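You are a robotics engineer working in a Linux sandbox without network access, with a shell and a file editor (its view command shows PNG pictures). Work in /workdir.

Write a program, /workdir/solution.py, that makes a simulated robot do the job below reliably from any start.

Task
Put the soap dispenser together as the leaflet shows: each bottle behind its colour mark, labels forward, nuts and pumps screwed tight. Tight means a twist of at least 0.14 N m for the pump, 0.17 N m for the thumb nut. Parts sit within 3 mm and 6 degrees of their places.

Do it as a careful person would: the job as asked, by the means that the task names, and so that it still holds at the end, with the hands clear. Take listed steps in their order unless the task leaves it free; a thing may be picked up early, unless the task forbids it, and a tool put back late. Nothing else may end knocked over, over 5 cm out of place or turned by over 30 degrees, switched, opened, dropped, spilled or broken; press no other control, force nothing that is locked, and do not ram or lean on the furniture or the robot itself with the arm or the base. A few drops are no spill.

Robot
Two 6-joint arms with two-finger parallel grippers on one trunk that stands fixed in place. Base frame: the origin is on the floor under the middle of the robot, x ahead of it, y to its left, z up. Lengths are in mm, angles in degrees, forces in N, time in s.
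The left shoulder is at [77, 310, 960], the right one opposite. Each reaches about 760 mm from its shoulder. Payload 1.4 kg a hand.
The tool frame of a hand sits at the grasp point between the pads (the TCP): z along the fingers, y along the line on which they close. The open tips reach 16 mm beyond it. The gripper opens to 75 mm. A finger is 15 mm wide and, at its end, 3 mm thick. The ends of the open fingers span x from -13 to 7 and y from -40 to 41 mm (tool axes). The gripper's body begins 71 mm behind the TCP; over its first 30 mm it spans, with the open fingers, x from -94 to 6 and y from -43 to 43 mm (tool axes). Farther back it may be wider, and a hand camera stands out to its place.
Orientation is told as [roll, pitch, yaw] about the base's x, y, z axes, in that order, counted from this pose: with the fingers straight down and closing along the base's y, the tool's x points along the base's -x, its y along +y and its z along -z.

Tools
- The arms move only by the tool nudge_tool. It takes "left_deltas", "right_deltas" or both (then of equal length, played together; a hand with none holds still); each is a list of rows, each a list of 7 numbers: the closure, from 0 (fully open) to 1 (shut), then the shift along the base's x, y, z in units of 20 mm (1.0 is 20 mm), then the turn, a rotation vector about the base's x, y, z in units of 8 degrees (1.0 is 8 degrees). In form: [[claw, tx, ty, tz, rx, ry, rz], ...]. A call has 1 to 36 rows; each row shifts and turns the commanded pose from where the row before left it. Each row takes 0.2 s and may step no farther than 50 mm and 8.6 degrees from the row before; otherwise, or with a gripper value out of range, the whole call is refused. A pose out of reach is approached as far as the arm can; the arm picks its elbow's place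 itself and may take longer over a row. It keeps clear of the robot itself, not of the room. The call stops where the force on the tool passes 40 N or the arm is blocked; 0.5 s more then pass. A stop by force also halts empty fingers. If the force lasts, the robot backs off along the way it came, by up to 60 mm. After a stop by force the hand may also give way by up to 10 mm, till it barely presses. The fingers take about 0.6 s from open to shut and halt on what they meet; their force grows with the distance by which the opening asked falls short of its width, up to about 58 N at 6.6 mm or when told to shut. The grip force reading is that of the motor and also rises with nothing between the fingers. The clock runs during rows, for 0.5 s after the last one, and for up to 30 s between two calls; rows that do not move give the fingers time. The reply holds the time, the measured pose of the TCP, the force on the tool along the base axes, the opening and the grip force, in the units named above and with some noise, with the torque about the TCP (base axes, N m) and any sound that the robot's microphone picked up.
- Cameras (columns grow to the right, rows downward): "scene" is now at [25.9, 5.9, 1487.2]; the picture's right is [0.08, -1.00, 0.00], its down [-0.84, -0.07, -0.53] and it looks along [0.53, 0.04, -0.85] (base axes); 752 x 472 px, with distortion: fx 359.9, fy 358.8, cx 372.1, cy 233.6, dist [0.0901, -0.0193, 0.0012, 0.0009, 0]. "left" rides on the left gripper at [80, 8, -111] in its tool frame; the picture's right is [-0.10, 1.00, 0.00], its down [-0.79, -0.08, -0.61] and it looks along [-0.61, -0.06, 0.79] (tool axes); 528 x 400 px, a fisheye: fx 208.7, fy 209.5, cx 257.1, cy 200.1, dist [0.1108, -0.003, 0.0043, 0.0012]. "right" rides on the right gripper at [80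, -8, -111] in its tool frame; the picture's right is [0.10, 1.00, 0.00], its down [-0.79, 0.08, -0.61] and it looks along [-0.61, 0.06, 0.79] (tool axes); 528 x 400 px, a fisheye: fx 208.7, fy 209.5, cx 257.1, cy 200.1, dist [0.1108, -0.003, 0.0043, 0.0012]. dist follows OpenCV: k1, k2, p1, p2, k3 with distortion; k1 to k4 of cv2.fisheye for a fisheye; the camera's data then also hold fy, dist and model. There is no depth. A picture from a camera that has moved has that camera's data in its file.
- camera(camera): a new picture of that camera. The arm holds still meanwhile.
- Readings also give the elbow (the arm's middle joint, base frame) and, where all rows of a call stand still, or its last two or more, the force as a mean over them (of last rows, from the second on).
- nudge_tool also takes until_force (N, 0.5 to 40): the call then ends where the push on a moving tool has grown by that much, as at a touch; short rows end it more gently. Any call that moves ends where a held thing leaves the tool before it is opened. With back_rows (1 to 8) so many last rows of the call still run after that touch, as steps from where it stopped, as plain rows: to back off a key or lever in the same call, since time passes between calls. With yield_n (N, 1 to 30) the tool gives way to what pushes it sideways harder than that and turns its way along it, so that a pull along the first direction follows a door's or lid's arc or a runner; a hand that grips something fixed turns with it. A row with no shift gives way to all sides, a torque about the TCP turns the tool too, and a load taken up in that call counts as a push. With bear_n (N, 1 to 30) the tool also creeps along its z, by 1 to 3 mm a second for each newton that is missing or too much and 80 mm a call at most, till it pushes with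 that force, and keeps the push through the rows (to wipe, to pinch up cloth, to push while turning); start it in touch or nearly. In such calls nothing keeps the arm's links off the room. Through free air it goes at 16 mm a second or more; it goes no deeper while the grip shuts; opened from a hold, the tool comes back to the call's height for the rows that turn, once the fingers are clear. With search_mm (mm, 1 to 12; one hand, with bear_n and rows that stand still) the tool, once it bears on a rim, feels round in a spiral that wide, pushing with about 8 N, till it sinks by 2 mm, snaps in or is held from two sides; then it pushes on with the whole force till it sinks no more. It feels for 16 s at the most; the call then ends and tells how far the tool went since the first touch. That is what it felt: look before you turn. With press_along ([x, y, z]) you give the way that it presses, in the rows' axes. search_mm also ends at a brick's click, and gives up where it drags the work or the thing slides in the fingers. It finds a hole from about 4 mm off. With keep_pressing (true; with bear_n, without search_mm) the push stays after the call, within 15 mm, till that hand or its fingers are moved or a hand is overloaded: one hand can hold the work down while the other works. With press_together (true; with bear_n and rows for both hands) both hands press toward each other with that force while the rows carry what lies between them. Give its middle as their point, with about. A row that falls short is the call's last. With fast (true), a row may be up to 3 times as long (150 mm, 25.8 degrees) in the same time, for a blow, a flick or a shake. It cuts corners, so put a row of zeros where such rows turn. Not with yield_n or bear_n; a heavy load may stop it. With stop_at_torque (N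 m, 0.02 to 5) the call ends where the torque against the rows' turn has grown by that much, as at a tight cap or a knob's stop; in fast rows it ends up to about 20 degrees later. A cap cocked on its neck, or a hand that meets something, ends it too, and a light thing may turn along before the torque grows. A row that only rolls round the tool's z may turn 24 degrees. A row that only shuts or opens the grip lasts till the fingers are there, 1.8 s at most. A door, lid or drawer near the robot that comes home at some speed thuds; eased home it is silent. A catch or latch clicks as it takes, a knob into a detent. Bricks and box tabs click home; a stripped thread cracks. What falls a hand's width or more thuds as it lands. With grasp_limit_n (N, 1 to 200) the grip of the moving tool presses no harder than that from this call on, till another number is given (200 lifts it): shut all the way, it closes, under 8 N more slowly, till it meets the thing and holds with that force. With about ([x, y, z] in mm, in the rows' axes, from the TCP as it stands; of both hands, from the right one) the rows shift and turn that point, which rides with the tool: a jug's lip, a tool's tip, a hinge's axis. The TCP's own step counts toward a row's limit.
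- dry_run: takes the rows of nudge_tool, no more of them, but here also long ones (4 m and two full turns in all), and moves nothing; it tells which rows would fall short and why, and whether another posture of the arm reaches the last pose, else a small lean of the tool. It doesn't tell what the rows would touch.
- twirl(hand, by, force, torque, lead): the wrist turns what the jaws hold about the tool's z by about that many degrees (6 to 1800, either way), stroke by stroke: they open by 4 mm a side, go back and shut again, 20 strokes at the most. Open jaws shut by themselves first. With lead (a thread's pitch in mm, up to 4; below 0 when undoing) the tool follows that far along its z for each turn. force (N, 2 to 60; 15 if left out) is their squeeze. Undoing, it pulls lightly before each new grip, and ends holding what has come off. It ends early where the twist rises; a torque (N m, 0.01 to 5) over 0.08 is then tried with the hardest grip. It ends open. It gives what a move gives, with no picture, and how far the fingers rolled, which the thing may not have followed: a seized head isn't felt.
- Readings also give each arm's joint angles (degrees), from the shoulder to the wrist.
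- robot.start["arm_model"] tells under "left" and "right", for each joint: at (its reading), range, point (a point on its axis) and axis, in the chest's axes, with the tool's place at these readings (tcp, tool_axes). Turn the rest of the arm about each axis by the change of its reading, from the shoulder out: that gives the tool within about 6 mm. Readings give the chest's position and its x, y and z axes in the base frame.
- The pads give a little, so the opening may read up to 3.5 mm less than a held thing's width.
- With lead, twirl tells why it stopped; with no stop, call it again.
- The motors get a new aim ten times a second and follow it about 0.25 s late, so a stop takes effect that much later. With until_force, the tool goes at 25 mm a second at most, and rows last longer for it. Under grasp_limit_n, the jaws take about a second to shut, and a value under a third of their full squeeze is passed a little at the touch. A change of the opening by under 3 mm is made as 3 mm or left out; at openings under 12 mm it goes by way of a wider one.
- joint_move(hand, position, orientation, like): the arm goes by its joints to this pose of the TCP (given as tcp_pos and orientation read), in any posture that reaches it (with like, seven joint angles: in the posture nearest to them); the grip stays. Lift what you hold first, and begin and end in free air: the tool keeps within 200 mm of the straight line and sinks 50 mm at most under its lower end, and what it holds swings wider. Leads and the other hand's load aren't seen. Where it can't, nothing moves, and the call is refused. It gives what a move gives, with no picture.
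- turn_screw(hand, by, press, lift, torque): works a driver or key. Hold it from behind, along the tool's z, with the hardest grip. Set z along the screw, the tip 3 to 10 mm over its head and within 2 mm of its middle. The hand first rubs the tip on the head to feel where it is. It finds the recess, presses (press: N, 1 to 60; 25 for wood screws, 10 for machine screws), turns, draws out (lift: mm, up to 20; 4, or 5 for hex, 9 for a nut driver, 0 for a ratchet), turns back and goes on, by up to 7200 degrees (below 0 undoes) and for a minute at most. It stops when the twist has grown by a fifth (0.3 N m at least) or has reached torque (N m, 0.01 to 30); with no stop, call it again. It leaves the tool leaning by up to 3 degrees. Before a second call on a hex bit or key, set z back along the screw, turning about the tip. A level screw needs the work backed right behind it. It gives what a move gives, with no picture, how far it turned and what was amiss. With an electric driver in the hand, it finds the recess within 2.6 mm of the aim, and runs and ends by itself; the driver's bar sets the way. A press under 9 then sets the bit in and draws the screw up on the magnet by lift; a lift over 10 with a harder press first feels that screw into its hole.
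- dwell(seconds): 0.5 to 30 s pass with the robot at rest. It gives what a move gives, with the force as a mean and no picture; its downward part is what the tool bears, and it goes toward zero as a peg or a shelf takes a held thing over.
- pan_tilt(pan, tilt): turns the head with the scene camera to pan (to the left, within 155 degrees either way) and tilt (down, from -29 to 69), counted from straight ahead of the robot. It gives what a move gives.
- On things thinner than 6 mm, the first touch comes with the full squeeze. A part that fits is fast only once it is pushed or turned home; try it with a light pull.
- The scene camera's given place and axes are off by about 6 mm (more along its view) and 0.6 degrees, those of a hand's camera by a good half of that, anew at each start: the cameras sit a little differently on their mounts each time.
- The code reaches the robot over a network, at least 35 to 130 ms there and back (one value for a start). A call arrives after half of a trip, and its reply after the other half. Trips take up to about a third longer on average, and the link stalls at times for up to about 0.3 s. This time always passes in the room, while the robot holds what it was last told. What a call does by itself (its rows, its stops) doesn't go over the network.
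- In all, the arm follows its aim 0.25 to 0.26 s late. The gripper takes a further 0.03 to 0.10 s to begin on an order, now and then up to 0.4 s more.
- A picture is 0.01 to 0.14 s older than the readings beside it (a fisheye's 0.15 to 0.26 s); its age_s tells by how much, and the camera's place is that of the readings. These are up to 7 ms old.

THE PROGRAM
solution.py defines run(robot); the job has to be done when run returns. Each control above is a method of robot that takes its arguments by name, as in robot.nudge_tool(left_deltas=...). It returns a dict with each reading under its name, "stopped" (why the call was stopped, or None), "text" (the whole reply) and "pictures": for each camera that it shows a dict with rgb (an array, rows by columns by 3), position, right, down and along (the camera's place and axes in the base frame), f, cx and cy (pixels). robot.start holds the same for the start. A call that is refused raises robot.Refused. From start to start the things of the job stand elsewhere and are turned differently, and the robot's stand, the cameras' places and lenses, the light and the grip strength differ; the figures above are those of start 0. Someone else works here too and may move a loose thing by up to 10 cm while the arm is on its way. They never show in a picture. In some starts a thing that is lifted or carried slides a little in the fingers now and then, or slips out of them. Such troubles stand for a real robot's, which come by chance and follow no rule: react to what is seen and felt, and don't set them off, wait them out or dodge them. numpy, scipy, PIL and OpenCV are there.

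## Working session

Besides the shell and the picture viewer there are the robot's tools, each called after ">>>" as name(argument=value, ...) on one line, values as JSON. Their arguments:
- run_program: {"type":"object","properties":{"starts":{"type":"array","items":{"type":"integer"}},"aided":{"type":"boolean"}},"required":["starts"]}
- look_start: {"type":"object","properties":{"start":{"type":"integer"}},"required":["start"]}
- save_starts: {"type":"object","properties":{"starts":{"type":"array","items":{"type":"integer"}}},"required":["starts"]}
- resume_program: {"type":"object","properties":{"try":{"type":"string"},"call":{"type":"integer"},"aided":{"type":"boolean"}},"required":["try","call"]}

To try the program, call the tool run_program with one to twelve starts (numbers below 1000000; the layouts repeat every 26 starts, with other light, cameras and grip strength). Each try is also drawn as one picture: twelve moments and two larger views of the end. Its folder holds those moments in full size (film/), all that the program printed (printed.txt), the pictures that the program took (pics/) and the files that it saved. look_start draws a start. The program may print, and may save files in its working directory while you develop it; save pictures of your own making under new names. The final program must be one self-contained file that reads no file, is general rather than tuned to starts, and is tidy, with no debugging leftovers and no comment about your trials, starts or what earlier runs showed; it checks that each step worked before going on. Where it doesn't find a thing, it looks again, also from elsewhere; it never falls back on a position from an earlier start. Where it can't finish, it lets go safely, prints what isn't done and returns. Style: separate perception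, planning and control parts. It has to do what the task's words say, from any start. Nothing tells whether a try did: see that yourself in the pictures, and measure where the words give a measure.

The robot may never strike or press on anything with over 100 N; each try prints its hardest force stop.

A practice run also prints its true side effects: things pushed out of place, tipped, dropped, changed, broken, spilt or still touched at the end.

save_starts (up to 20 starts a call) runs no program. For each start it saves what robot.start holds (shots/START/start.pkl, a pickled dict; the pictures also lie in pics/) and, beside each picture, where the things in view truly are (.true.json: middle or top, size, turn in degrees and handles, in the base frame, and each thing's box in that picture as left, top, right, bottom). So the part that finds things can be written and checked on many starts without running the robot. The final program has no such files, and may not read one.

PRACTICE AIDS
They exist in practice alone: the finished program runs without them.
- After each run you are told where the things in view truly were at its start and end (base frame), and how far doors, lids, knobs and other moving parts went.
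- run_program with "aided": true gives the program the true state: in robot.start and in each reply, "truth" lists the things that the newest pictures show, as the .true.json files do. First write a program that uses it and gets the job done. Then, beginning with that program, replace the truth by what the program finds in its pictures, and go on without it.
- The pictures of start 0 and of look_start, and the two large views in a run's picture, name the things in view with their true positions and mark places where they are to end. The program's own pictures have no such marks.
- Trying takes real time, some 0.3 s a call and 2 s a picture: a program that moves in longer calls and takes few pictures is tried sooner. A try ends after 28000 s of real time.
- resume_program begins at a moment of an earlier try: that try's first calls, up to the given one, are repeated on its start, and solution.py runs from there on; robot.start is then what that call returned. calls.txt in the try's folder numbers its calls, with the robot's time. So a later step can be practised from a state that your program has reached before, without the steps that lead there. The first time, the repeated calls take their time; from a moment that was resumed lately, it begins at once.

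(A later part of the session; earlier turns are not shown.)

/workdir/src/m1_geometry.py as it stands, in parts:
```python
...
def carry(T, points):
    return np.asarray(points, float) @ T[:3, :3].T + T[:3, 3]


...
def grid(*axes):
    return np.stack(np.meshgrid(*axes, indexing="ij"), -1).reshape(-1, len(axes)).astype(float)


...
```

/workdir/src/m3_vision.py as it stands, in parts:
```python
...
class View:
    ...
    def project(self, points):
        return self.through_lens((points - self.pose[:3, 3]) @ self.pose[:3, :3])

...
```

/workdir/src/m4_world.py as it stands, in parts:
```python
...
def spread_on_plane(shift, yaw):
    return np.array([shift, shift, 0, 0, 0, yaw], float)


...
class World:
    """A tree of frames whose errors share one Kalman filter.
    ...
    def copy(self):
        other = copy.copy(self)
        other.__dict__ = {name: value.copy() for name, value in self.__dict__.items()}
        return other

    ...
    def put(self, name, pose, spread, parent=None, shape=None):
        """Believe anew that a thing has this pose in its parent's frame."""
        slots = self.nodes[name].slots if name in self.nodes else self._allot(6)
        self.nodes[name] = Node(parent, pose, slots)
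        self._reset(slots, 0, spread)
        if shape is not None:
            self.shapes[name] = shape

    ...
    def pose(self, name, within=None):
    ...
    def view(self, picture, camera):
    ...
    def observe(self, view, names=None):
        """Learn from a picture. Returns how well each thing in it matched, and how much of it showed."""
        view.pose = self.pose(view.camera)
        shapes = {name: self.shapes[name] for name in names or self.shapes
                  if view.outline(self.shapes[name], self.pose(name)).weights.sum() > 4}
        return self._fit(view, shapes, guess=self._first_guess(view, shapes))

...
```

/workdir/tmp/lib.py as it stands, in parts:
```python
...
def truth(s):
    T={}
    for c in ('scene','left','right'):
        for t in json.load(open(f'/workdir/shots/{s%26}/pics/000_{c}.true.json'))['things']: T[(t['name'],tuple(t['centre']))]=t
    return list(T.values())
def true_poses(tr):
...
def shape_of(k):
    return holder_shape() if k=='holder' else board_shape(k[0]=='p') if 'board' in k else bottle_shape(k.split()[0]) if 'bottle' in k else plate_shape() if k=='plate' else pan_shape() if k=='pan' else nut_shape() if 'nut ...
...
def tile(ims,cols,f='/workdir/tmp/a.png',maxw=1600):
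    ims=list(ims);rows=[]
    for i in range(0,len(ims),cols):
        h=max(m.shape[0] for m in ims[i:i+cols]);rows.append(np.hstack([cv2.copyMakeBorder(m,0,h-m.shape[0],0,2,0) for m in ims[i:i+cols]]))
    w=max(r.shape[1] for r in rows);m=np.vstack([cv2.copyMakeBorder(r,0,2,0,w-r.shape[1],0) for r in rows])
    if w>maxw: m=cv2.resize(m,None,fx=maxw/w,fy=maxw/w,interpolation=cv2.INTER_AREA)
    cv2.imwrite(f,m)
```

```bash
cd /workdir; cat src/m5_finder.py src/m6_arm.py
```

```text
# ==================================================================================================
# Perception: finding things and reading labels
# ==================================================================================================

FOUND = 0.42              # the least match quality at which a thing counts as seen
LABEL_LINES = grid(np.linspace(-13, 13, 14), [-BOTTLE_HALF], [51.0, 57.7, 64.5])   # above, on and below the bold text
Sighting = namedtuple("Sighting", "rating pose")


def scan(view, shape, poses, shifts, spread=2, painted=True):
    """Try an outline at each pose with each shift. Returns each pose's best sighting, the best first."""
    sightings, everywhere = [], np.ones_like(view.free)
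    for pose in poses:
        tried, paint = shifts, 0
        if painted:
            paint = view.paint_share(shape.paint, carry(pose, shape.patches) + shifts[:, None])
            tried, paint = shifts[paint > 0.55], paint[paint > 0.55]
        outline = view.outline(shape, pose, region=everywhere) if len(tried) else None
        if outline and len(outline.points) > 5:
            some = slice(None, None, 1 + len(outline.points) // 130)
            pixels = view.project(carry(pose, outline.points[some]) + tried[:, None])
            scores = view.edge_score(pixels, outline.normals[some], outline.weights[some], spread) + 0.2 * paint
            sightings.append(Sighting(scores.max(), moved(*tried[scores.argmax()]) @ pose))
    return sorted(sightings, key=lambda sighting: -sighting.rating)


def alike(shape, a, b, shift, turn):
    return length(a[:3, 3] - b[:3, 3]) < shift and abs(wrap(heading(a) - heading(b), shape.period)) < turn


def ground(world, point):
    """The height of the board or the table under a point."""
    for name in world.shapes:
        if name.endswith("board") and (abs(carry(inverse(world.pose(name)), point)[:2]) - BOARD[:2]).max() < 8:
            return TABLE + BOARD[2]
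    return TABLE


def upright_sightings(world, view, shape, area, height):
    """Search an area (its two corners) for an upright thing. Without a height, it stands on the ground."""
    low, high = np.array(area, float)
    step = 3 * view.pixel_size(np.r_[(low + high) / 2, TABLE + 40])
    counts = np.ceil((high - low) / (14 * step)).astype(int)
    half = (high - low) / counts / 2
    tiles = grid(*(np.linspace(a + h, b - h, count) for a, b, h, count in zip(low, high, half, counts)))
    shifts = grid(*(np.linspace(-h, h, 2 + int(2 * h / step)) for h in half), [0])
    yaw_step = min(15.0, 1.7 * step / length(shape.rows[:, :2]).max() / DEGREE)
    yaws = np.linspace(0, shape.period, int(np.ceil(shape.period / yaw_step)), endpoint=False)
    poses = [upright(x, y, height or ground(world, (x, y, TABLE)), yaw) for x, y in tiles for yaw in yaws]
    sightings = scan(view, shape, poses, shifts)
    if height:
        return sightings
    return [Sighting(rating, grounded(world, view, pose)) for rating, pose in sightings[:200]]


def grounded(world, view, pose):
    """A pose slid along its line of sight to the height of the ground."""
    ray = pose[:3, 3] - view.pose[:3, 3]
    return moved(*ray * (ground(world, pose[:3, 3]) - pose[2, 3]) / ray[2]) @ pose


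def is_vacant(world, name, pose):
    """Whether no other thing of some height is known to stand where this pose would put a thing."""
    if name.endswith("board"):
        others = [other for other in world.shapes if other.endswith("board") and other != name]
        return all(length(world.pose(other)[:2, 3] - pose[:2, 3]) > 2 * BOARD[0] for other in others)
    patches = carry(pose, world.shapes[name].patches)
    return all(shape.gap(carry(inverse(other), patches)).mean() > 2 for shape, other in world.solids(name))


def find(world, view, name, shape, area, heights=(None,)):
    """Look for a thing in an area of a picture, and believe the best sighting. Returns whether there was one."""
    view.pose = world.pose(view.camera)
    searched = world.copy()
    searched.shapes[name] = shape
    poses = []
    for height in heights:
        distinct = []
        for _, pose in upright_sightings(world, view, shape, area, height):
            if not any(alike(shape, pose, other, 14, 25) for other in distinct) and is_vacant(searched, name, pose):
                distinct.append(pose)
                if len(distinct) == 4:
                    break
        poses += distinct
    best = Sighting(FOUND, None)
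    for pose in poses:
        trial = world.copy()
        trial.put(name, pose, spread_on_plane(8, 6 if shape.period > 1 else 0), None, shape)
        quality, share = trial.adjust(view, name)
        paint = view.paint_share(shape.paint, carry(trial.pose(name), shape.patches))
        rating = quality * min(1.0, 0.4 + share) * min(1.0, 0.3 + paint)
        if rating > best.rating:
            best = Sighting(rating, trial.pose(name))
    if best.pose is not None:
        world.put(name, best.pose, spread_on_plane(10, 6 if shape.period > 1 else 0), None, shape)
        world.adjust(view, name)
    view.pose = world.pose(view.camera)
    return best.pose is not None


def follow_slide(world, view, name):
    """Allow for a held part having slid or swung between the pads."""
    hand, shape = world.parent(name), world.shapes[name]
    tool, held = world.pose(hand), world.pose(name, hand)
    pads = moved(z=9)
    poses = [tool @ pads @ turned(y=swing) @ inverse(pads) @ held for swing in np.arange(-24, 25, 3)]
    shifts = grid(np.arange(-12, 12.1, 1.5), [0], np.arange(-6, 15.1, 1.5)) @ tool[:3, :3].T
    now = scan(view, shape, [tool @ held], np.zeros((1, 3)), 1, False)
    best = scan(view, shape, poses, shifts, 1, False)
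    if now and best[0].rating > now[0].rating + 0.08:
        world.put(name, inverse(tool) @ best[0].pose, (1.5, 0.5, 1.5, 1, 2.5, 1), hand)
    else:
        world.loosen(name, (0.5, 0.15, 0.5, 0.3, 1.0, 0.3))


def label_pixels(view, side, others):
    """Where a bottle's side would show its text, and at how many pixels a millimetre (0 if it is hidden)."""
    points = carry(side, LABEL_LINES)
    pixels = view.project(points)
    if (carry(inverse(side), view.pose[:3, 3])[1] > -BOTTLE_HALF - 10 or not view.free[view.index(pixels)].all()
            or not view.unhidden(points, others).all()):
        return None, 0.0
    pixels = pixels.reshape(-1, 3, 2)
    along, across = pixels[-1, 1] - pixels[0, 1], pixels[7, 2] - pixels[7, 0]
    return pixels, abs(np.linalg.det([along, across])) / max(length(along), 12) / 13.5


def label_evidence(world, view, name):
    """For each of a bottle's four sides, the log odds that this picture shows the label there."""
    evidence = np.zeros(4)
    for k in range(4):
        pixels, sharpness = label_pixels(view, world.pose(name) @ turned(z=90 * k), world.solids(name))
        if sharpness > 0.2:
            tones = view.sample(view.tones[..., 0], pixels)
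            contrast = np.sort((tones[:, 0] + tones[:, 2]) / 2 - tones[:, 1])[3:-3].mean()
            evidence[k] = np.clip((contrast - min(0.25, 0.65 * (sharpness - 0.1))) / 0.03, -5, 5)
    return evidence


def label_odds(evidence):
    odds = np.exp(evidence - evidence.max())
    return odds / odds.sum()


# ==================================================================================================
# Control
# ==================================================================================================

FULL_OPENING = 75.0
TRAVEL_STEP = np.array([4.0, 4, 4, 6, 6, 8])      # degrees of each joint in one row
BACKSWING = np.array([0.9, 0.9, 0.9, 0.9, 1.2, 1.2])
FRICTION = np.array([[-0.45, -1.3, -0.85, -0.55, -0.55, -0.53], [0.45, 0.9, 0.6, 0.55, 0.55, 0.53]])


class Trouble(Exception):
    """A step did not work out."""


def eased(count):
    """Shares of a move, one for each row, that start and end gently."""
    t = np.arange(1, count + 1) / count
    return 0.4 * t + 0.6 * t * t * (3 - 2 * t)


class Arm:
    """One arm. It is sent to true poses; the world model turns them into motor angles.

    A joint stops short of its command by its friction, so each command leads by what that joint
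    was last seen to trail in that direction.
    """

    def __init__(self, robot, world, hand):
        self.robot, self.world, self.hand = robot, world, hand
        self.reply = robot.start
        self.command = read_pose(robot.start, hand)
        self.aim = self.joints.copy()
        self.way = np.ones(6)
        self.trail = FRICTION.copy()
        self.closure = 0.0

    @property
    def joints(self):
        return self.world.joints[self.hand]

    @property
    def pose(self):
        return self.world.pose(self.hand)

    @property
    def opening(self):
        return self.reply[self.hand + "_gripper_width"]

    def _take(self, reply, play):
        self.reply = reply
        self.world.arm_moved(self.hand, joints_at(self.hand, read_pose(reply, self.hand)), play, self.opening)

    def _send(self, commands, rest, play, **options):
        """Play commanded joint angles, one row each unless a step is too long for a row."""
        rows = []
        for joints in commands:
            pose = tool_at(self.hand, joints)
            shift, turn = pose[:3, 3] - self.command[:3, 3], turn_vector(pose[:3, :3] @ self.command[:3, :3].T)
            count = 1 + int(max(length(shift) / 49, length(turn) / 8.5))
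            rows += [[self.closure, *(shift / 20 / count).tolist(), *(turn / 8 / count).tolist()]] * count
            self.command = pose
        rows += [[self.closure] + [0.0] * 6] * rest
        for first in range(0, len(rows), 36):
            reply = self.robot.nudge_tool(**{self.hand + "_deltas": rows[first:first + 36]}, **options)
            self._take(reply, play)
            if reply["stopped"]:
                self.command, self.aim = read_pose(reply, self.hand), self.joints.copy()
                return False
        return True

    def follow(self, path, rest=1, free=True, **options):
        """Go through these motor angles. In free air, learn from where the joints end."""
        play, commands, run = self.world.play[self.hand], [], np.zeros(6)
        for joints in path:
            step = np.where((joints - self.aim) * self.way > -0.1, self.way * np.maximum((joints - self.aim) * self.way, 0),
                            joints - self.aim)
            run = np.where(step * self.way < 0, 0, run) + abs(step)
            self.way = np.where(step * self.way < 0, -self.way, self.way)
            self.aim = self.aim + step
            play = np.clip(play + step / 0.2, -1, 1)
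            commands.append(self.aim + self.trail[(self.way > 0).astype(int), range(6)])
        done = self._send(commands, rest, play, **options)
        if done and free:
            self.trail[(self.way > 0).astype(int), range(6)] += 0.6 * (run > 0.6) * np.clip(self.aim - self.joints, -1, 1)
        return done

    def joint_line(self, start, end, pace=1.0):
        count = max(2, int(np.ceil((abs(end - start) / TRAVEL_STEP).max() / pace)))
        return [start + (end - start) * share for share in eased(count)]

    def straight_line(self, start, end, step):
        """Motor angles along the straight line between two true poses."""
        span = max(length(end[:3, 3] - start[:3, 3]), 2.5 * length(turn_vector(inverse(start) @ end)))
        path = [self.world.motor_joints(self.hand, blend(start, end, share))
                for share in eased(max(2, int(np.ceil(span / step))))]
        return path

    def settle(self, pose, rise=12.0, swing=1.0, rows=4):
        """Come to a pose from a little above it, with every joint moving, so that none is left stuck."""
        end = self.world.motor_joints(self.hand, pose)
        way = end - self.world.motor_joints(self.hand, moved(z=rise) @ pose)
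        way = np.where(abs(way) > 0.25, np.sign(way), (1, 1, 1, 1, -1, 1)) * np.maximum(abs(way), swing * BACKSWING)
        end = self.world.motor_joints(self.hand, pose, np.sign(way))
        return self.follow(self.joint_line(self.aim, end - way) + [end - way]
                           + [end - way * (1 - (i + 1) / rows) for i in range(rows)], rest=2)

    def grip(self, opening, **options):
        self.closure = float(np.clip(1 - opening / FULL_OPENING, 0, 1))
        self._send([], 3, self.world.play[self.hand], **options)

    def look(self, camera=None):
        camera = camera or self.hand
        return self.world.view(self.robot.camera(camera=camera)["pictures"][camera], camera)


def hand_pose(hand, point, tilt=0.0, spin=0.0):
    """A tool pose at this point with the fingers tilted away from the shoulder."""
    x, y = np.subtract(point, shoulder(hand))[:2]
    return upright(*point, np.arctan2(y, x) / DEGREE) @ turned(y=-tilt) @ turned(z=spin) @ DOWN
```

```bash
cd /workdir; cat src/m7_plan.py src/m8_job.py; cat tmp/devtools.py; cat ck.sh
```

```text
# ==================================================================================================
# Planning: grasps and routes
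# ==================================================================================================

FINGER_SECTIONS = ((16, -6, 2.5), (6, -14, 4), (-4, -23, 5.5), (-14, -32, 7), (-28, -44, 13),
                   (-44, -60, 20), (-62, -78, 25))        # z, least x and thickness of a finger
GOOD_CLEARANCE = 25.0


def hand_points(opening):
    """Points on the fingers, the gripper's body and the camera, in the tool frame."""
    parts = [grid(np.linspace(x, 8, 2 + (8 - x) // 14), side * (opening / 2 + np.array([0, thick])), [z])
             for z, x, thick in FINGER_SECTIONS for side in (-1, 1)]
    parts.append(grid(np.linspace(-94, 6, 6), np.linspace(-45, 45, 5), [-71, -101, -140]))
    parts.append(grid([30, 58, 80, 104], [-28, 0, 28], [-92, -135]))
    return np.vstack(parts)


def part_points(shape):
    return shape.rows[::1 + len(shape.rows) // 80, :3]


def clearance(points, solids):
    """The least distance of these points from the table and the things on it."""
    least = points[:, 2].min() - TABLE
    for shape, pose in solids:
        local = carry(inverse(pose), points)
        low, high = shape.rows[:, :3].min(0) - GOOD_CLEARANCE, shape.rows[:, :3].max(0) + GOOD_CLEARANCE
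        local = local[((local > low) & (local < high)).all(1)]
        if len(local):
            least = min(least, shape.gap(local).min())
    return least


def grasp_pose(point, yaw, tilt, pad):
    """The tool pose that has its pads, so far beyond the TCP, on this point.

    The fingers close along y turned by the yaw. They tilt about that line, so the pads stay upright.
    """
    return upright(*point, yaw) @ turned(y=-tilt) @ DOWN @ moved(z=-pad)


def reach_room(world, hand, poses):
    return min(joint_room(world.motor_joints(hand, pose)) for pose in poses)


def to_polar(hand, pose):
    """A tool pose as radius, bearing and height about the shoulder, and yaw against that bearing, pitch and roll."""
    x, y, _ = pose[:3, 3] - shoulder(hand)
    R, bearing = pose @ DOWN, np.arctan2(y, x) / DEGREE
    return np.array([np.hypot(x, y), bearing, pose[2, 3], wrap(heading(R) - bearing),
                     -np.arcsin(R[2, 0]) / DEGREE, np.arctan2(R[2, 1], R[2, 2]) / DEGREE])


def from_polar(hand, polar):
    radius, bearing, z, yaw, pitch, roll = polar
    return (upright(*shoulder(hand)[:2], z, bearing) @ upright(radius, 0, 0, yaw)
            @ turned(y=pitch) @ turned(x=roll) @ DOWN)


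def polar_line(a, b, step):
    span = max(length(np.r_[b[0] - a[0], (b[1] - a[1]) * 7, b[2] - a[2]]), 4 * abs(b[3:] - a[3:]).max())
    return [a + (b - a) * share for share in eased(1 + int(span / step))]


def plan_route(world, hand, start, goal):
    """Tool poses, one for each row, that lead up from the start, across, and down to the goal."""
    held = [name for name in world.shapes if world.parent(name) == hand]
    points = np.vstack([hand_points(world.openings[hand])]
                       + [carry(world.pose(name, hand), part_points(world.shapes[name])) for name in held])
    solids = world.solids(*held)
    ends = [to_polar(hand, start), to_polar(hand, goal)]

    def reachable(polar):
        return joint_room(world.motor_joints(hand, from_polar(hand, polar))) > 1.5

    def raised(polar, z):
        while polar[2] + 1 < z and reachable(polar + min(10, z - polar[2]) * np.eye(6)[2]):
            polar = polar + min(10, z - polar[2]) * np.eye(6)[2]
        return polar

    def rate(stops):
        line = stops[:1] + [polar for a, b in zip(stops, stops[1:]) for polar in polar_line(a, b, 14)]
        if not all(map(reachable, line[1:-1])):
            return -np.inf
        return clearance(np.vstack([carry(from_polar(hand, polar), points) for polar in line]), solids)

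    def choices():
        lowest = max(ends[0][2], ends[1][2])
        levels = [(z, raised(ends[0], z), raised(ends[1], z)) for z in lowest + np.arange(0, max(20, 1030 - lowest), 20)]
        for _, a, b in levels:
            yield [a, b]
        chance = np.random.default_rng(0)
        for _ in range(150):
            z, a, b = levels[chance.integers(len(levels))]
            middle = a + (b - a) * chance.uniform(0.1, 0.9, 6)
            middle[:3] = middle[0] + chance.uniform(-110, 30), middle[1] + chance.uniform(-15, 15), z
            yield [a, middle, b]

    best, stops = -np.inf, None
    for choice in choices():
        rating = rate(choice)
        if rating > best + 1:
            best, stops = rating, choice
        if best > GOOD_CLEARANCE - 1:
            break
    if best < 3:
        raise Trouble(f"no clear way for the {hand} arm")
    stops = [ends[0], *stops, ends[1]]
    return [from_polar(hand, polar) for a, b in zip(stops, stops[1:]) if abs(a - b).max() > 0.01
            for polar in polar_line(a, b, 22)]


# ==================================================================================================
# Planning: the job
# ==================================================================================================

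Grasp = namedtuple("Grasp", "pose width")     # the tool's pose in the part's frame, and the part's width there
COLOURS = {"orange bottle": -PITCH, "white bottle": 0.0, "green bottle": PITCH}    # x of each colour mark


class Hands:
    """Moves that are watched with the hand cameras: travelling, lining up, taking and letting go."""

    def __init__(self, robot):
        self.robot, self.world = robot, World(robot.start)
        self.arms = {hand: Arm(robot, self.world, hand) for hand in SIDE}

    def see(self, hand):
        view = self.arms[hand].look()
        return view, self.world.observe(view)

    def travel(self, hand, pose):
        arm = self.arms[hand]
        route = plan_route(self.world, hand, arm.pose, pose)
        arm.follow([self.world.motor_joints(hand, step) for step in route], rest=2)

    def park(self, hand):
        self.travel(hand, from_polar(hand, (290, 62 * SIDE[hand], 985, 0, -12, 0)))

    def line_up(self, hand, name, goal, points, within):
        """Bring the tool, or the part in it, to a pose that may itself become better known."""
        world, arm = self.world, self.arms[hand]

        def miss():
            errors = carry(world.pose(name), points) - carry(goal(), points)
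            return max(length(errors[:, :2]).max(), abs(errors[:, 2]).max() / 2.5)

        for looks in range(6):
            for tries in range(5):
                if miss() < within * (0.8 + 0.1 * (tries + looks)):
                    break
                arm.settle(goal() @ world.pose(hand, name))
            self.see(hand)
            note("line up", name, tries, miss())
            if miss() < within * (1 + 0.1 * looks):
                return

    def slide(self, hand, start, end, step=5.0, **options):
        arm = self.arms[hand]
        return arm.follow(arm.straight_line(start, end, step), rest=2, **options)

    def take(self, hand, name, grasp, above, force):
        """Grip a part, coming down on it from so far above."""
        world, arm = self.world, self.arms[hand]

        def goal(height):
            return moved(z=height) @ world.pose(name) @ grasp.pose

        arm.grip(grasp.width + 18)
        self.travel(hand, goal(above + 35))
        self.see(hand)
        self.slide(hand, goal(above + 35), goal(above))
        self.line_up(hand, hand, lambda: goal(above), np.array([[0, -15, 8], [0, 15, 8]]), 1.8)
        self.slide(hand, goal(above), goal(0))
        note("at grasp", (inverse(goal(0)) @ arm.pose)[:3, 3])
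        arm.grip(0, grasp_limit_n=force)
        note("gripped", arm.opening, (inverse(goal(0)) @ arm.pose)[:3, 3])
        world.put(name, world.pose(name, hand), (1.5, 1.5, 1.5, 2, 2, 2), hand)
        self.see(hand)
        return goal

    def let_go(self, hand, name, parent, pose, spread, opening):
        self.arms[hand].grip(opening)
        self.world.put(name, pose, spread, parent)


import pickle,time
np.set_printoptions(suppress=True,linewidth=200,precision=2)
LOG=[]
def save(): pickle.dump(LOG,open('log.pkl','wb'))
def true_poses(tr):
    out={};n={'pump':0,'nut':0}
    for t in tr:
        k={'dispenser holder':'holder','lock plate':'plate','thumb nut':'nut','drip pan':'pan','pump':'pump','bottle board':'bottle board','pump board':'pump board','shampoo refill bottle':'orange bottle','conditioner refill bottle':'white bottle','body wash refill bottle':'green bottle'}.get(t['name'])
        if not k: continue
        T=upright(*t['centre'][:2],t['foot_top_z'][0],t['yaw'])
        if k=='pump': T=T@moved(0,5.5,60)
        if k in n: n[k]+=1;k+=f' {n[k]}'
        out[k]=T
    return out
def shape_of(k):
    return holder_shape() if k=='holder' else board_shape(k[0]=='p') if 'board' in k else bottle_shape(k.split()[0]) if 'bottle' in k else plate_shape() if k=='plate' else pan_shape() if k=='pan' else nut_shape() if 'nut' in k else pump_shape()
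def draw(world,view,names=None,sc=2,crop=True,rgb=None,pad=15):
    O=[view.outline(world.shapes[n],world.pose(n),world.solids(n)) for n in names or world.shapes];uv=np.vstack([o.pixels for o in O]);h,w=view.free.shape
    x0,y0,x1,y1=0,0,w,h
    if crop and len(uv): x0,y0=np.maximum(uv.min(0)-pad,0).astype(int);x1,y1=np.minimum(uv.max(0)+pad,[w,h]).astype(int)
    im=(255*np.clip(view.light/view.middle*.3,0,1)**(1/2.2)*(.6+.4*view.free[...,None])).astype(np.uint8)
    im=cv2.resize(np.ascontiguousarray(im[y0:y1,x0:x1,::-1]),None,fx=sc,fy=sc,interpolation=cv2.INTER_CUBIC)
    for u,v in uv: cv2.circle(im,(int(((u-x0+.5)*sc-.5)*16),int(((v-y0+.5)*sc-.5)*16)),11,(255,0,255),-1,cv2.LINE_AA,4)
    return im
def note(*a):
    print(' '.join(str(np.round(x,2)) if isinstance(x,(float,np.ndarray)) else str(x) for x in a))
def rel(W,a,b):
    T=W.pose(a,b);return np.r_[T[:3,3],turn_vector(T)].round(1)
class Spy:
    """counts calls"""
    def __init__(s,r): s._r=r;s.n=0;s.start=r.start;s.Refused=r.Refused;s.truth=r.start.get('truth');s.last=None
    def __getattr__(s,k):
        f=getattr(s._r,k)
        def g(**kw):
            s.n+=1;out=f(**kw);s.last=out
            if out.get('truth'): s.truth=out['truth']
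            if out.get('stopped'): print('STOP',k,out['stopped'])
            return out
        return g
def checkpoint(J,tag):
    A={h:{k:v for k,v in a.__dict__.items() if k not in('robot','world')} for h,a in J.arms.items()}
    for a in A.values(): a['reply']={k:v for k,v in a['reply'].items() if k not in('pictures','truth','arm_model')}
    W=J.world.copy();W.nodes={k:tuple(v) for k,v in W.nodes.items()};W.shapes=list(W.shapes)
    extra={k:v for k,v in J.__dict__.items() if k not in('robot','world','arms')}
    pickle.dump((W.__dict__,A,extra),open(f'ck_{tag}.pkl','wb'));print('CHECKPOINT',tag,'call',J.robot.n)
def restore(cls,robot,blob):
    import base64,zlib
    Wd,A,extra=pickle.loads(zlib.decompress(base64.b64decode(blob)));J=cls.__new__(cls);J.robot=robot;W=J.world=World.__new__(World);W.__dict__=Wd
    W.nodes={k:Node(*v) for k,v in W.nodes.items()};W.shapes={k:shape_of(k) for k in W.shapes};J.arms={};J.__dict__.update(extra)
    for h,d in A.items():
        a=Arm.__new__(Arm);a.__dict__=d;a.robot=robot;a.world=W;J.arms[h]=a
    return J
_observe=World.observe
def observe(self,view,*a,**k):
    m=_observe(self,view,*a,**k)
    if SPY and self is SPY[1]:
        cv2.imwrite('o_%03d.jpg'%SPY[0].n,draw(self,view,crop=False,sc=2),[1,88])
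    return m
World.observe=observe
SPY=[]
#!/bin/bash
# ck.sh checkpoint.pkl -> tmp/blob.py
python3 -c "
import base64,zlib,sys
print('BLOB=',repr(base64.b64encode(zlib.compress(open('$1','rb').read()))))" > /workdir/tmp/blob.py
```

```bash
cd /workdir; ls -t tmp | head -70; cat tmp/lib.py; cat tmp/t2.py; cat tmp/bg.py; cat tmp/h1.py
```

```text
t2.py
devtools.py
lib.py
src_old
c3.py
h1.py
a.png
c2.py
c1.py
l2.py
o2.py
ortho.py
views.pkl
o1.py
e16.py
e15.py
blob.py
e14.py
r1.py
e13.py
e12.py
e11.py
e10.py
bg.py
e9.py
e8.py
t1.py
e7.py
armdata.pkl
fingers.pkl
f7.py
e6.py
e5.py
lay.py
g1.py
e4.py
f6.py
f5.py
dims.pkl
o1
poses4_2.2.pkl
dims_2.2.pkl
o2
poses4_1.5.pkl
dims_1.5.pkl
f4.py
poses4.pkl
poses3.pkl
f3.py
shapes0.py
crop.py
hold_poses2.pkl
f2.py
common.py
hold_poses.pkl
f1.py
e3.py
rect.py
e2.py
kin2.py
kin1.py
sheet.py
b.png
z.py
tr.py
m24.png
m18.png
m12.png
m6.png
m0.png
import glob,json,pickle,time,sys,os
for _f in sorted(glob.glob('/workdir/src/m*.py')): exec(compile(open(_f).read(),_f,'exec'))
np.set_printoptions(suppress=True,linewidth=200,precision=2)
def truth(s):
    T={}
    for c in ('scene','left','right'):
        for t in json.load(open(f'/workdir/shots/{s%26}/pics/000_{c}.true.json'))['things']: T[(t['name'],tuple(t['centre']))]=t
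    return list(T.values())
def true_poses(tr):
    out={};n={'pump':0,'nut':0}
    for t in tr:
        k={'dispenser holder':'holder','lock plate':'plate','thumb nut':'nut','drip pan':'pan','pump':'pump','bottle board':'bottle board','pump board':'pump board','shampoo refill bottle':'orange bottle','conditioner refill bottle':'white bottle','body wash refill bottle':'green bottle'}.get(t['name'])
        if not k: continue
        T=upright(*t['centre'][:2],t['foot_top_z'][0],t['yaw'])
        if k=='pump': T=T@moved(0,5.5,60)
        if k in n: n[k]+=1;k+=f' {n[k]}'
        out[k]=T
    return out
def shape_of(k):
    return holder_shape() if k=='holder' else board_shape(k[0]=='p') if 'board' in k else bottle_shape(k.split()[0]) if 'bottle' in k else plate_shape() if k=='plate' else pan_shape() if k=='pan' else nut_shape() if 'nut' in k else pump_shape()
def draw(world,view,names=None,sc=2,crop=True,rgb=None,pad=15):
    O=[view.outline(world.shapes[n],world.pose(n),world.solids(n)) for n in names or world.shapes];uv=np.vstack([o.pixels for o in O]);h,w=view.free.shape
    x0,y0,x1,y1=0,0,w,h
    if crop and len(uv): x0,y0=np.maximum(uv.min(0)-pad,0).astype(int);x1,y1=np.minimum(uv.max(0)+pad,[w,h]).astype(int)
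    im=(255*np.clip(view.light/view.middle*.3,0,1)**(1/2.2)*(.6+.4*view.free[...,None])).astype(np.uint8)
    im=cv2.resize(np.ascontiguousarray(im[y0:y1,x0:x1,::-1]),None,fx=sc,fy=sc,interpolation=cv2.INTER_CUBIC)
    for u,v in uv: cv2.circle(im,(int(((u-x0+.5)*sc-.5)*16),int(((v-y0+.5)*sc-.5)*16)),11,(255,0,255),-1,cv2.LINE_AA,4)
    return im
def tile(ims,cols,f='/workdir/tmp/a.png',maxw=1600):
    ims=list(ims);rows=[]
    for i in range(0,len(ims),cols):
        h=max(m.shape[0] for m in ims[i:i+cols]);rows.append(np.hstack([cv2.copyMakeBorder(m,0,h-m.shape[0],0,2,0) for m in ims[i:i+cols]]))
    w=max(r.shape[1] for r in rows);m=np.vstack([cv2.copyMakeBorder(r,0,2,0,w-r.shape[1],0) for r in rows])
    if w>maxw: m=cv2.resize(m,None,fx=maxw/w,fy=maxw/w,interpolation=cv2.INTER_AREA)
    cv2.imwrite(f,m)
exec(open('/workdir/tmp/lib.py').read())
AREA=((230,-380),(650,620))
names=['pump board','bottle board','holder','orange bottle','green bottle','white bottle','pan','plate','nut 1','nut 2','pump 1','pump 2','pump 3']
for s in map(int,sys.argv[1:]):
    st=pickle.load(open(f'/workdir/shots/{s}/start.pkl','rb'));W=World(st);P=true_poses(truth(s));v=W.view(st['pictures']['scene'],'scene');out=[];t0=time.time()
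    for n in names:
        t=time.time();h=(TABLE,) if 'board' in n or n=='holder' else (TABLE+RAILS,) if n=='plate' else (TABLE+RACK_TOP,) if n[:4]=='pump' else (None,)
        if find(W,v,n,shape_of(n),AREA,h):
            T=W.pose(n);c=[k for k in P if k==n or (k[-1].isdigit() and k[:-1]==n[:-1])];k=min(c,key=lambda k:length(P[k][:2,3]-T[:2,3]))
            e=length(P[k][:3,3]-T[:3,3]);a=wrap(heading(T)-heading(P[k]),W.shapes[n].period);q=W.copy().adjust(v,n)
            out.append('%s%s %d/%d q%.2f%s'%(n[:2],n[-1],e,a,q[0],' BAD' if e>25 or abs(a)>12 else ''))
        else: out.append(n+' MISSING')
        if s==0: print(n,round(time.time()-t,1))
    print(s,'%.0fs'%(time.time()-t0),'; '.join(out),flush=True)
def best_grasp(W,hand,name,target,point,pad,yaws,tilts,lift):
    c=[]
    for yaw in yaws:
        for tilt in tilts:
            g=grasp_pose(point,yaw,tilt,pad)
            room=reach_room(W,hand,[moved(z=z)@T@g for T in (W.pose(name),target) for z in (0,lift)])
            c.append((min(room,15)-.15*abs(tilt),room,yaw,tilt,g))
    b=max(c,key=lambda x:x[0]);note('grasp',name,b[:4]);return b[4]
exec(open('/workdir/tmp/lib.py').read())
def spots(C,local):
    c,s=np.cos(C[:,2:]*DEGREE),np.sin(C[:,2:]*DEGREE)
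    return np.stack([C[:,:1]+c*local[:,0]-s*local[:,1],C[:,1:2]+s*local[:,0]+c*local[:,1]],-1)
row=np.array([[x,ROW] for x in (-POST,-PITCH,0,PITCH,POST)])
rim=np.vstack([grid(np.linspace(-120,120,9),[-62,62]),grid([-120,120],[-30,0,30])])
def margin(C):
    p=spots(C,row);r=p-(60,-300);dr=length(r);dl=length(p-(60,300))
    ang=abs(wrap(np.arctan2(r[:,2,1],r[:,2,0])/DEGREE-C[:,2],180))
    return np.stack([560-dr[:,1:4].max(1),590-dr.max(1),595-ang-dr[:,2],450-dl[:,1:4].max(1),490-dl.max(1),dl.min(1)-220],1)
for s in range(26):
    P=true_poses(truth(s));H=P['holder'];h=np.array([*H[:2,3],heading(H)])
    def free(C):
        p=spots(C,rim);p=np.concatenate([p,0*p[...,:1]+745],-1).reshape(-1,3)
        g=np.min([shape_of(n).gap(carry(inverse(P[n]),p*(1,1,0)+(0,0,P[n][2,3]+5))) for n in ('bottle board','pump board','pan')],0)
        return g.reshape(len(C),-1).min(1)
    cor=np.vstack([carry(P[n],grid([-110,110],[-160,160],[0]))[:,:2] for n in ('bottle board','pump board')]+[spots(h[None],rim)[0]])
    hull=cv2.convexHull(cor.astype(np.float32))[:,0];e=np.roll(hull,-1,0)-hull;nrm=e[:,::-1]*(-1,1)/length(e)[:,None]
    C=h+grid(np.arange(-200,51,10),np.arange(-140,101,10),np.arange(-90,91,6))
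    m=margin(C).min(1);C=C[m>-40];m=m[m>-40]
    ok=((spots(C,rim)@nrm.T-(hull*nrm).sum(1)).min((1,2))>-15)&(free(C)>12);C,m=C[ok],m[ok]
    f0=free(h[None])[0]
    ok=np.min([free(h+(C-h)*t) for t in (.2,.4,.6,.8)],0)>min(8,f0-2);C,m=C[ok],m[ok]
    cost=length(C[:,:2]-h[:2])+2*abs(C[:,2]-h[2])
    i=np.argmax(np.minimum(m,15)-.03*cost)
    print(s,h.round(),'now',margin(h[None])[0].round(),'gap',f0.round(),'best',m.max().round(),'move',(C[i]-h).round(),margin(C[i:i+1])[0].round())
```

```bash
cd /workdir; for i in 9 10 11 12 13 14 15 16; do echo "#### e$i"; cat tmp/e$i.py; done
```

```text
#### e9
def best_grasp(W,hand,name,target,point,pad,yaws,tilts,lift):
    c=[]
    for yaw in yaws:
        for tilt in tilts:
            g=grasp_pose(point,yaw,tilt,pad)
            room=reach_room(W,hand,[moved(z=z)@T@g for T in (W.pose(name),target) for z in (0,lift)])
            c.append((min(room,15)-.15*abs(tilt),room,yaw,tilt,g))
    b=max(c,key=lambda x:x[0]);note('grasp',name,b[:4]);return b[4]
def run(robot):
    robot=Spy(robot);J=Hands(robot);W=J.world;SPY[:]=robot,W
    J.park('right');J.park('left');v=J.arms['left'].look('scene')
    for k,T in true_poses(robot.truth).items(): W.put(k,T,spread_on_plane(3,2),None,shape_of(k))
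    W.observe(v);H=W.pose('holder')[:3,3]
    for spin in (-50,50):
        J.travel('left',hand_pose('left',(H[0]+20,H[1]+80,960),10,spin));J.see('left')
    L=J.arms['left']
    for name in sorted(COLOURS,key=lambda n:length(W.pose(n)[:2,3]-shoulder('left')[:2])):
        seat=moved(COLOURS[name],ROW,BASE[2])
        g=Grasp(best_grasp(W,'left',name,W.pose('holder')@seat,(0,0,105),6,range(0,360,15),range(-10,41,5),60),2*NECK)
        J.take('left',name,g,28,25)
        J.slide('left',L.pose,moved(z=30)@L.pose);W.loosen(name,(1,.3,1,.5,2,1));J.see('left');note('in hand',rel(W,name,'left'),inverse(g.pose)[:3,3])
        goal=lambda z:W.pose('holder')@moved(z=z)@seat
        J.travel('left',goal(55)@W.pose('left',name));W.loosen(name,(1,.3,1,.5,1,1));J.see('left')
        J.line_up('left',name,lambda:goal(35),grid([-20,20],[-20,20],[0]),1.5)
        note('hover',rel(W,name,'holder'))
        G=W.pose('left',name);J.slide('left',goal(35)@G,goal(-2)@G,4,free=False);note('down',rel(W,name,'holder'),L.reply['left_force'])
        J.see('left');note('seen',rel(W,name,'holder'))
        J.let_go('left',name,'holder',seat,spread_on_plane(1,1.5),40)
        J.slide('left',L.pose,moved(z=40)@L.pose,10);J.see('left');note('placed',rel(W,name,'holder'))
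    J.park('left');checkpoint(J,'bottles')
    R=J.arms['right'];P=W.pose('pump board')[:3,3]
    for spin in (-50,50):
        J.travel('right',hand_pose('right',(P[0],P[1],950),10,spin));J.see('right')
    seat=moved(0,ROW,POST_TOP)
    if abs(wrap(heading(W.pose('holder'))-heading(W.pose('plate'))))>90: seat=seat@turned(z=180)
    g=Grasp(best_grasp(W,'right','plate',W.pose('holder')@seat,(0,0,2),11,(0,180),range(0,41,5),40),42)
    name='plate';J.take('right',name,g,16,40)
    J.slide('right',R.pose,moved(z=40)@R.pose);W.loosen(name,(1,.3,1,.5,2,1));J.see('right');note('in hand',rel(W,name,'right'),inverse(g.pose)[:3,3],R.reply['right_force'])
    goal=lambda z:W.pose('holder')@moved(z=z)@seat
    J.travel('right',goal(50)@W.pose('right',name));W.loosen(name,(1,.3,1,.5,1,1));J.see('right')
    J.line_up('right',name,lambda:goal(27),grid([-POST,POST],[0],[0]),1.2)
    note('hover',rel(W,name,'holder'));checkpoint(J,'plate_hover')
    G=W.pose('right',name);J.slide('right',goal(27)@G,goal(0)@G,3,free=False);note('down',rel(W,name,'holder'),R.reply['right_force'])
    W.loosen(name,(1,.3,1,.5,2,1));J.see('right');note('seen',rel(W,name,'holder'))
    J.let_go('right',name,'holder',seat,(1,1,3,2,2,1),55)
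    J.slide('right',R.pose,moved(z=40)@R.pose,10);J.see('right');note('placed',rel(W,name,'holder'))
    J.park('right');W.observe(R.look('scene'));checkpoint(J,'plate')
#### e10
def run(robot):
    robot=Spy(robot);robot.n=81;J=restore(Hands,robot,BLOB);W=J.world;SPY[:]=robot,W
    W.put('pump board',upright(404,-120,740,-96),spread_on_plane(3,2),None,shape_of('pump board'))
    for n in COLOURS: W.put(n,moved(z=2)@W.pose(n,'holder'),spread_on_plane(.5,.5),'holder')
    R=J.arms['right'];P=W.pose('pump board')[:3,3]
    for spin in (-50,50):
        J.travel('right',hand_pose('right',(P[0],P[1],950),10,spin));J.see('right')
    seat=moved(0,ROW,POST_TOP)
    if abs(wrap(heading(W.pose('holder'))-heading(W.pose('plate'))))>90: seat=seat@turned(z=180)
    g=Grasp(best_grasp(W,'right','plate',W.pose('holder')@seat,(0,0,2),11,(0,180),range(0,41,5),40),42)
    name='plate';J.take('right',name,g,16,40)
    J.slide('right',R.pose,moved(z=40)@R.pose);W.loosen(name,(1,.3,1,.5,2,1));J.see('right');note('in hand',rel(W,name,'right'),inverse(g.pose)[:3,3],R.reply['right_force'])
    goal=lambda z:W.pose('holder')@moved(z=z)@seat
    J.travel('right',goal(50)@W.pose('right',name));W.loosen(name,(1,.3,1,.5,1,1));J.see('right')
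    J.line_up('right',name,lambda:goal(28),grid([-POST,POST],[0],[0]),1.2)
    note('hover',rel(W,name,'holder'));checkpoint(J,'plate_hover')
    G=W.pose('right',name);J.slide('right',goal(28)@G,goal(0)@G,3,free=False);note('down',rel(W,name,'holder'),R.reply['right_force'])
    W.loosen(name,(1,.3,1,.5,2,1));J.see('right');note('seen',rel(W,name,'holder'))
    J.let_go('right',name,'holder',seat,(1,1,3,2,2,1),55)
    J.slide('right',R.pose,moved(z=40)@R.pose,10);J.see('right');note('placed',rel(W,name,'holder'))
    J.park('right');W.observe(R.look('scene'));checkpoint(J,'plate')
#### e11
def run(robot):
    robot=Spy(robot);robot.n=112;J=restore(Hands,robot,BLOB);W=J.world;SPY[:]=robot,W
    R=J.arms['right'];name='nut 1'
    seat=moved(-POST,ROW,POST_TOP+4)
    p=W.pose(name)[:3,3];az=np.degrees(np.arctan2(p[1]+300,p[0]-60))
    W.put(name,upright(*p,az),spread_on_plane(2,0))
    g=Grasp(grasp_pose((0,0,11.5),0,10,9),24.4)
    J.take('right',name,g,18,40)
    J.slide('right',R.pose,moved(z=40)@R.pose);W.loosen(name,(1,.3,1,.5,2,0));J.see('right');note('in hand',rel(W,name,'right'),inverse(g.pose)[:3,3],R.reply['right_force'])
    p=(W.pose('holder')@seat)[:3,3];az=np.degrees(np.arctan2(p[1]+300,p[0]-60))
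    goal=lambda z,a=0:upright(*(W.pose('holder')@moved(z=z)@seat)[:3,3],az+80+a)
    J.travel('right',goal(40)@W.pose('right',name));W.loosen(name,(1,.3,1,.5,1,0));J.see('right')
    J.line_up('right',name,lambda:goal(13),np.zeros((1,3)),.7)
    note('hover',rel(W,name,'holder'));checkpoint(J,'nut_hover')
    G=W.pose('right',name);z0=13
    for z in (10,7,4,1,-2):
        J.slide('right',goal(z0)@G,goal(z)@G,2,free=False);z0=z;note('down',z,rel(W,name,'holder'),R.reply['right_force'],R.reply['right_wrist_torque'])
    J.see('right');note('seen',rel(W,name,'holder'))
    for a in range(0,-160,-20):
        J.slide('right',goal(-2,a)@G,goal(-2,a-20)@G,12,free=False);note('turn',a,rel(W,name,'holder'),R.reply['right_force'],R.reply['right_wrist_torque'])
    W.loosen(name,(1,.3,1,.5,2,0));J.see('right');note('seen',rel(W,name,'holder'))
    J.slide('right',goal(-2,-160)@G,R.pose,2,free=False)
    J.let_go('right',name,'holder',W.pose(name,'holder'),(1,1,3,2,2,0),40)
    J.see('right');note('placed',rel(W,name,'holder'))
    J.slide('right',R.pose,moved(z=30)@R.pose,10);J.see('right');note('placed',rel(W,name,'holder'))
    J.park('right');checkpoint(J,'nut')
#### e12
def run(robot):
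    robot=Spy(robot);robot.n=161;J=restore(Hands,robot,BLOB);W=J.world;SPY[:]=robot,W
    L=J.arms['left'];name='nut 1'
    p=W.pose(name)[:3,3];az=np.degrees(np.arctan2(p[1]-300,p[0]-60))
    W.put(name,inverse(W.pose('holder'))@upright(*p,az),(1,1,1,0,0,0),'holder')
    g=Grasp(grasp_pose((0,0,11.5),0,0,9),24.4)
    goal=lambda z:moved(z=z)@W.pose(name)@g.pose
    L.grip(42);J.travel('left',goal(50));J.see('left');J.slide('left',goal(50),goal(18))
    J.line_up('left','left',lambda:goal(18),np.array([[0, -15, 8], [0, 15, 8]]),1.5)
    J.slide('left',goal(18),goal(0));J.see('left');note('at',rel(W,name,'holder'),(inverse(goal(0))@L.pose)[:3,3],L.joints)
    checkpoint(J,'twirl')
    for i in range(3):
        r=robot.twirl(hand='left',by=720,force=15,torque=.2,lead=2)
        print(r['text'][:1200])
        L._take(r,np.zeros(6));L.command=read_pose(r,'left');L.aim=L.joints.copy()
        W.loosen(name,(.3,.3,3,0,0,0));J.see('left');note('seen',rel(W,name,'holder'),(inverse(goal(0))@L.pose)[:3,3],L.joints)
        if 'twist' in r['text'] and i: break
#### e13
def run(robot):
    robot=Spy(robot);robot.n=171;J=restore(Hands,robot,BLOB);W=J.world;SPY[:]=robot,W
    L=J.arms['left'];name='nut 1'
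    g=grasp_pose((0,0,11.5),0,0,9)
    goal=lambda a,z=0:moved(z=z)@W.pose(name)@turned(z=a)@g
    def arc(a,b,step=7,z=0,**k):
        n=max(1,int(np.ceil(abs(b-a)/step)))
        return L.follow([W.motor_joints('left',goal(a+(b-a)*(i+1)/n,z)) for i in range(n)],rest=2,**k)
    def lag(): return joints_at('left',L.command)[5]-L.joints[5]
    def st(*a): note(*a,'lag',lag(),'tq',L.reply['left_wrist_torque'][2],'F',(L.pose[:3,:3].T@L.reply['left_mean force']).round(1),L.opening,[(k,v) for k,v in L.reply.items() if 'sound' in k or 'hear' in k or 'micro' in k] or '')
    a=0;log=[]
    for i in range(14):
        arc(a,90)
        L.grip(0,grasp_limit_n=10)
        for a in (45,0,-45,-90):
            arc(a+45,a,free=False);l=abs(lag());log.append(l)
            if l>2.3: break
        st('end',np.array(log[-4:]),a)
        L.grip(42)
        W.loosen(name,(.1,.1,1,0,0,0));J.see('left');note('seen',i,rel(W,name,'holder')[:3])
        if l>2.3: break
    arc(a,60);checkpoint(J,'seated');L.grip(0,grasp_limit_n=60);st('grip')
    for a in range(60,-20,-2):
        arc(a,a-2,free=False);st(a,L.joints[5])
    print(L.reply['text'][-700:])
#### e14
def run(robot):
    robot=Spy(robot);robot.n=161;J=restore(Hands,robot,BLOB);W=J.world;SPY[:]=robot,W
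    R=J.arms['right']
    name=min([n for n in W.shapes if n[:5]=='pump ' and n!='pump board'],key=lambda n:W.pose(n)[1,3]);note(name,rel(W,name,None))
    neck=lambda:(W.pose('orange bottle')@moved(z=BOTTLE_TOP))[:3,3]
    p=neck();az=np.degrees(np.arctan2(p[1]+300,p[0]-60))
    g=Grasp(grasp_pose((0,0,13),90,30,10),29.6)
    J.take('right',name,g,25,30)
    J.slide('right',R.pose,moved(z=75)@R.pose);W.loosen(name,(1,.3,1,.5,2,1));J.see('right');note('in hand',rel(W,name,'right'),inverse(g.pose)[:3,3],R.reply['right_force'])
    goal=lambda z,a=0:upright(*(neck()+(0,0,z)),az-90+40+a)
    J.travel('right',goal(80)@W.pose('right',name));W.loosen(name,(1,.3,1,.5,1,1));J.see('right')
    J.line_up('right',name,lambda:goal(68),np.array([[0,0,-60.],[0,0,0]]),2.5)
    note('hover',rel(W,name,'orange bottle'))
    G=W.pose('right',name);J.slide('right',goal(68)@G,goal(8)@G,6,free=False);J.see('right');note('down',rel(W,name,'orange bottle'))
    J.line_up('right',name,lambda:goal(4),np.array([[0,0,0.]]),1)
    note('hover',rel(W,name,'orange bottle'));checkpoint(J,'pump_hover')
    G=W.pose('right',name);z0=4
    def st(*a): note(*a,rel(W,name,'orange bottle'),'F',np.round(R.reply['right_mean force'],1),'tq',R.reply['right_wrist_torque'][2])
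    for z in (0,-4,-8,-12,-16,-20):
        J.slide('right',goal(z0)@G,goal(z)@G,2,free=False);z0=z;st('down',z)
    J.see('right');st('seen')
    for a in range(0,-80,-20):
        J.slide('right',goal(z0,a)@G,goal(z0,a-20)@G,12,free=False);st('turn',a)
    W.loosen(name,(1,.3,1,.5,2,1));J.see('right');st('seen')
    J.slide('right',goal(z0,-80)@G,R.pose,2,free=False)
    J.let_go('right',name,'holder',W.pose(name,'holder'),(1,1,3,2,2,3),46)
    J.see('right');st('placed')
    J.slide('right',R.pose,moved(z=50)@R.pose,10);J.see('right');st('placed')
    J.park('right');checkpoint(J,'pump')
#### e15
def run(robot):
    robot=Spy(robot);robot.n=208;J=restore(Hands,robot,BLOB);W=J.world;SPY[:]=robot,W
    L=J.arms['left'];name='pump 3'
    def axis(): return W.pose(name)[:3,3]
    p=axis();az=np.degrees(np.arctan2(p[1]-300,p[0]-60))
    goal=lambda a,z=0:grasp_pose(axis()+(0,0,13+z),az+a,0,11)
    def arc(a,b,step=8,z=0,**k):
        n=max(1,int(np.ceil(abs(b-a)/step)))
        return L.follow([W.motor_joints('left',goal(a+(b-a)*(i+1)/n,z)) for i in range(n)],rest=2,**k)
    def lag(): return joints_at('left',L.command)[5]-L.joints[5]
    def st(*a): note(*a,'lag',lag(),'tq',L.reply['left_wrist_torque'][2],'F',(L.pose[:3,:3].T@L.reply['left_mean force']).round(1),L.opening,rel(W,name,'holder'),[l for l in L.reply['text'].split('\n') if 'crack' in l or 'sound' in l] or '')
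    L.grip(46)
    a=wrap(heading(W.pose(name))+90-az-30,180)+30
    J.travel('left',goal(a,50));J.see('left')
    for i in range(8):
        J.line_up('left','left',lambda:goal(a,38),np.array([[0, -15, 8], [0, 15, 8]]),2.5)
        J.slide('left',goal(a,38),goal(a,0));L.grip(0,grasp_limit_n=12);st('grip',a)
        W.put(name,W.pose(name,'left'),(.3,.3,.3,.3,.3,1),'left');P=p=axis();goal=lambda a,z=0:grasp_pose(P+(0,0,13+z),az+a,0,11)
        while a>-100:
            b=max(a-45,-100);arc(a,b,free=False);a=b;st('turn',a)
            if L.reply['left_wrist_torque'][2]>.15: break
        tight=L.reply['left_wrist_torque'][2]>.15
        if tight: break
        L.grip(46);W.put(name,W.pose(name,'holder'),(.5,.5,2,.5,.5,10),'holder');J.see('left');st('seen')
        J.slide('left',goal(a,0),goal(a,38),8);b=wrap(heading(W.pose(name))+90-az-30,180)+30;arc(a,b,z=38);a=b
    checkpoint(J,'seated');L.grip(0,grasp_limit_n=60)
    for i in range(25):
        if a<-112: break
        arc(a,a-3,free=False);a-=3;st(a,L.joints[5])
    L.grip(46);W.put(name,W.pose(name,'holder'),(.5,.5,2,.5,.5,10),'holder');J.see('left');st('seen')
#### e16
def run(robot):
    robot=Spy(robot);robot.n=208;J=restore(Hands,robot,BLOB);W=J.world;SPY[:]=robot,W
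    L=J.arms['left'];name='pan';note(rel(W,name,None))
    best=[]
    for flip in (0,180):
      seat=moved(0,PAN_Y,BASE[2]);hinge=moved(0,-PAN[1],0)
      seat=seat@hinge@turned(x=16)@inverse(hinge)@turned(z=flip)
      for yaw in (0,180):
        for tilt in range(-20,31,10):
            g=grasp_pose((0,0,11),yaw,tilt,11)
            room=reach_room(W,'left',[moved(z=z)@T@g for T in (W.pose(name),W.pose('holder')@seat) for z in (0,50)])
            best.append((min(room,20)-.2*abs(tilt),room,flip,yaw,tilt,g,seat))
    b=max(best,key=lambda x:x[0]);note(b[:5]);g=Grasp(b[5],39.2);seat=b[6]
    J.take('left',name,g,22,25)
    J.slide('left',L.pose,moved(z=40)@L.pose);W.loosen(name,(1,.3,1,.5,2,1));J.see('left');note('in hand',rel(W,name,'left'),inverse(g.pose)[:3,3],L.reply['left_force'])
    goal=lambda z:W.pose('holder')@moved(0,-.3*z,z)@seat
    J.travel('left',goal(60)@W.pose('left',name));W.loosen(name,(1,.3,1,.5,1,1));J.see('left')
    J.line_up('left',name,lambda:goal(12),grid([-70,70],[0],[0]),1.2)
    note('hover',rel(W,name,'holder'));checkpoint(J,'pan_hover')
    G=W.pose('left',name);J.slide('left',goal(12)@G,goal(-2)@G,3,free=False);note('down',rel(W,name,'holder'),L.reply['left_force'])
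    W.loosen(name,(1,.3,1,.5,2,1));J.see('left');note('seen',rel(W,name,'holder'))
    J.let_go('left',name,'holder',moved(0,PAN_Y,BASE[2])@turned(z=b[2]),(2,2,2,3,1,1),46)
    J.see('left');note('placed',rel(W,name,'holder'))
    J.slide('left',L.pose,L.pose@moved(z=-50),10);J.see('left');note('placed',rel(W,name,'holder'))
    J.park('left');W.observe(L.look('scene'));checkpoint(J,'pan')
```

View /workdir/start0/pics/000_scene.png

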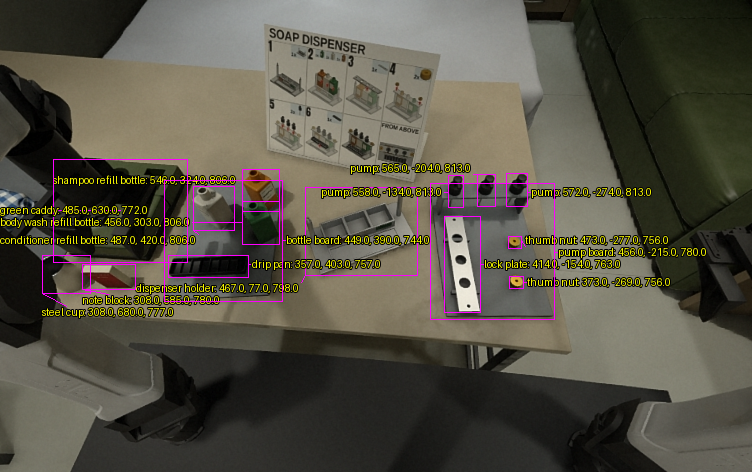

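```bash
cd /workdir; export OMP_NUM_THREADS=1; (python3 tmp/t2.py $(seq 0 2 25) > tmp/t2a.txt 2>&1 &) ; cat > tmp/mk1.py <<'E'
exec(open('/workdir/tmp/lib.py').read())
ims=[]
for s in range(26):
    st=pickle.load(open(f'/workdir/shots/{s}/start.pkl','rb'));W=World(st);P=true_poses(truth(s));v=W.view(st['pictures']['scene'],'scene')
    for k,T in P.items(): W.put(k,T,spread_on_plane(1,.5),None,shape_of(k))
    W.observe(v)
    g=grid(np.arange(70,-70,-.6),np.arange(-130,130,.6),[12])[:,[1,0,2]]
    px=v.project(carry(W.pose('holder'),g)).reshape(234,-1,2)
    im=cv2.remap(st['pictures']['scene']['rgb'],px.astype(np.float32),None,cv2.INTER_CUBIC)[...,::-1]
    im=np.clip(im*(150/np.median(im)),0,255).astype(np.uint8).copy();cv2.putText(im,str(s),(5,20),0,.7,(0,0,255),2);ims.append(im)
tile(ims,5)
E
python3 tmp/mk1.py; (python3 tmp/t2.py $(seq 1 2 25) > tmp/t2b.txt 2>&1 &)
```

```text
(no output)
```

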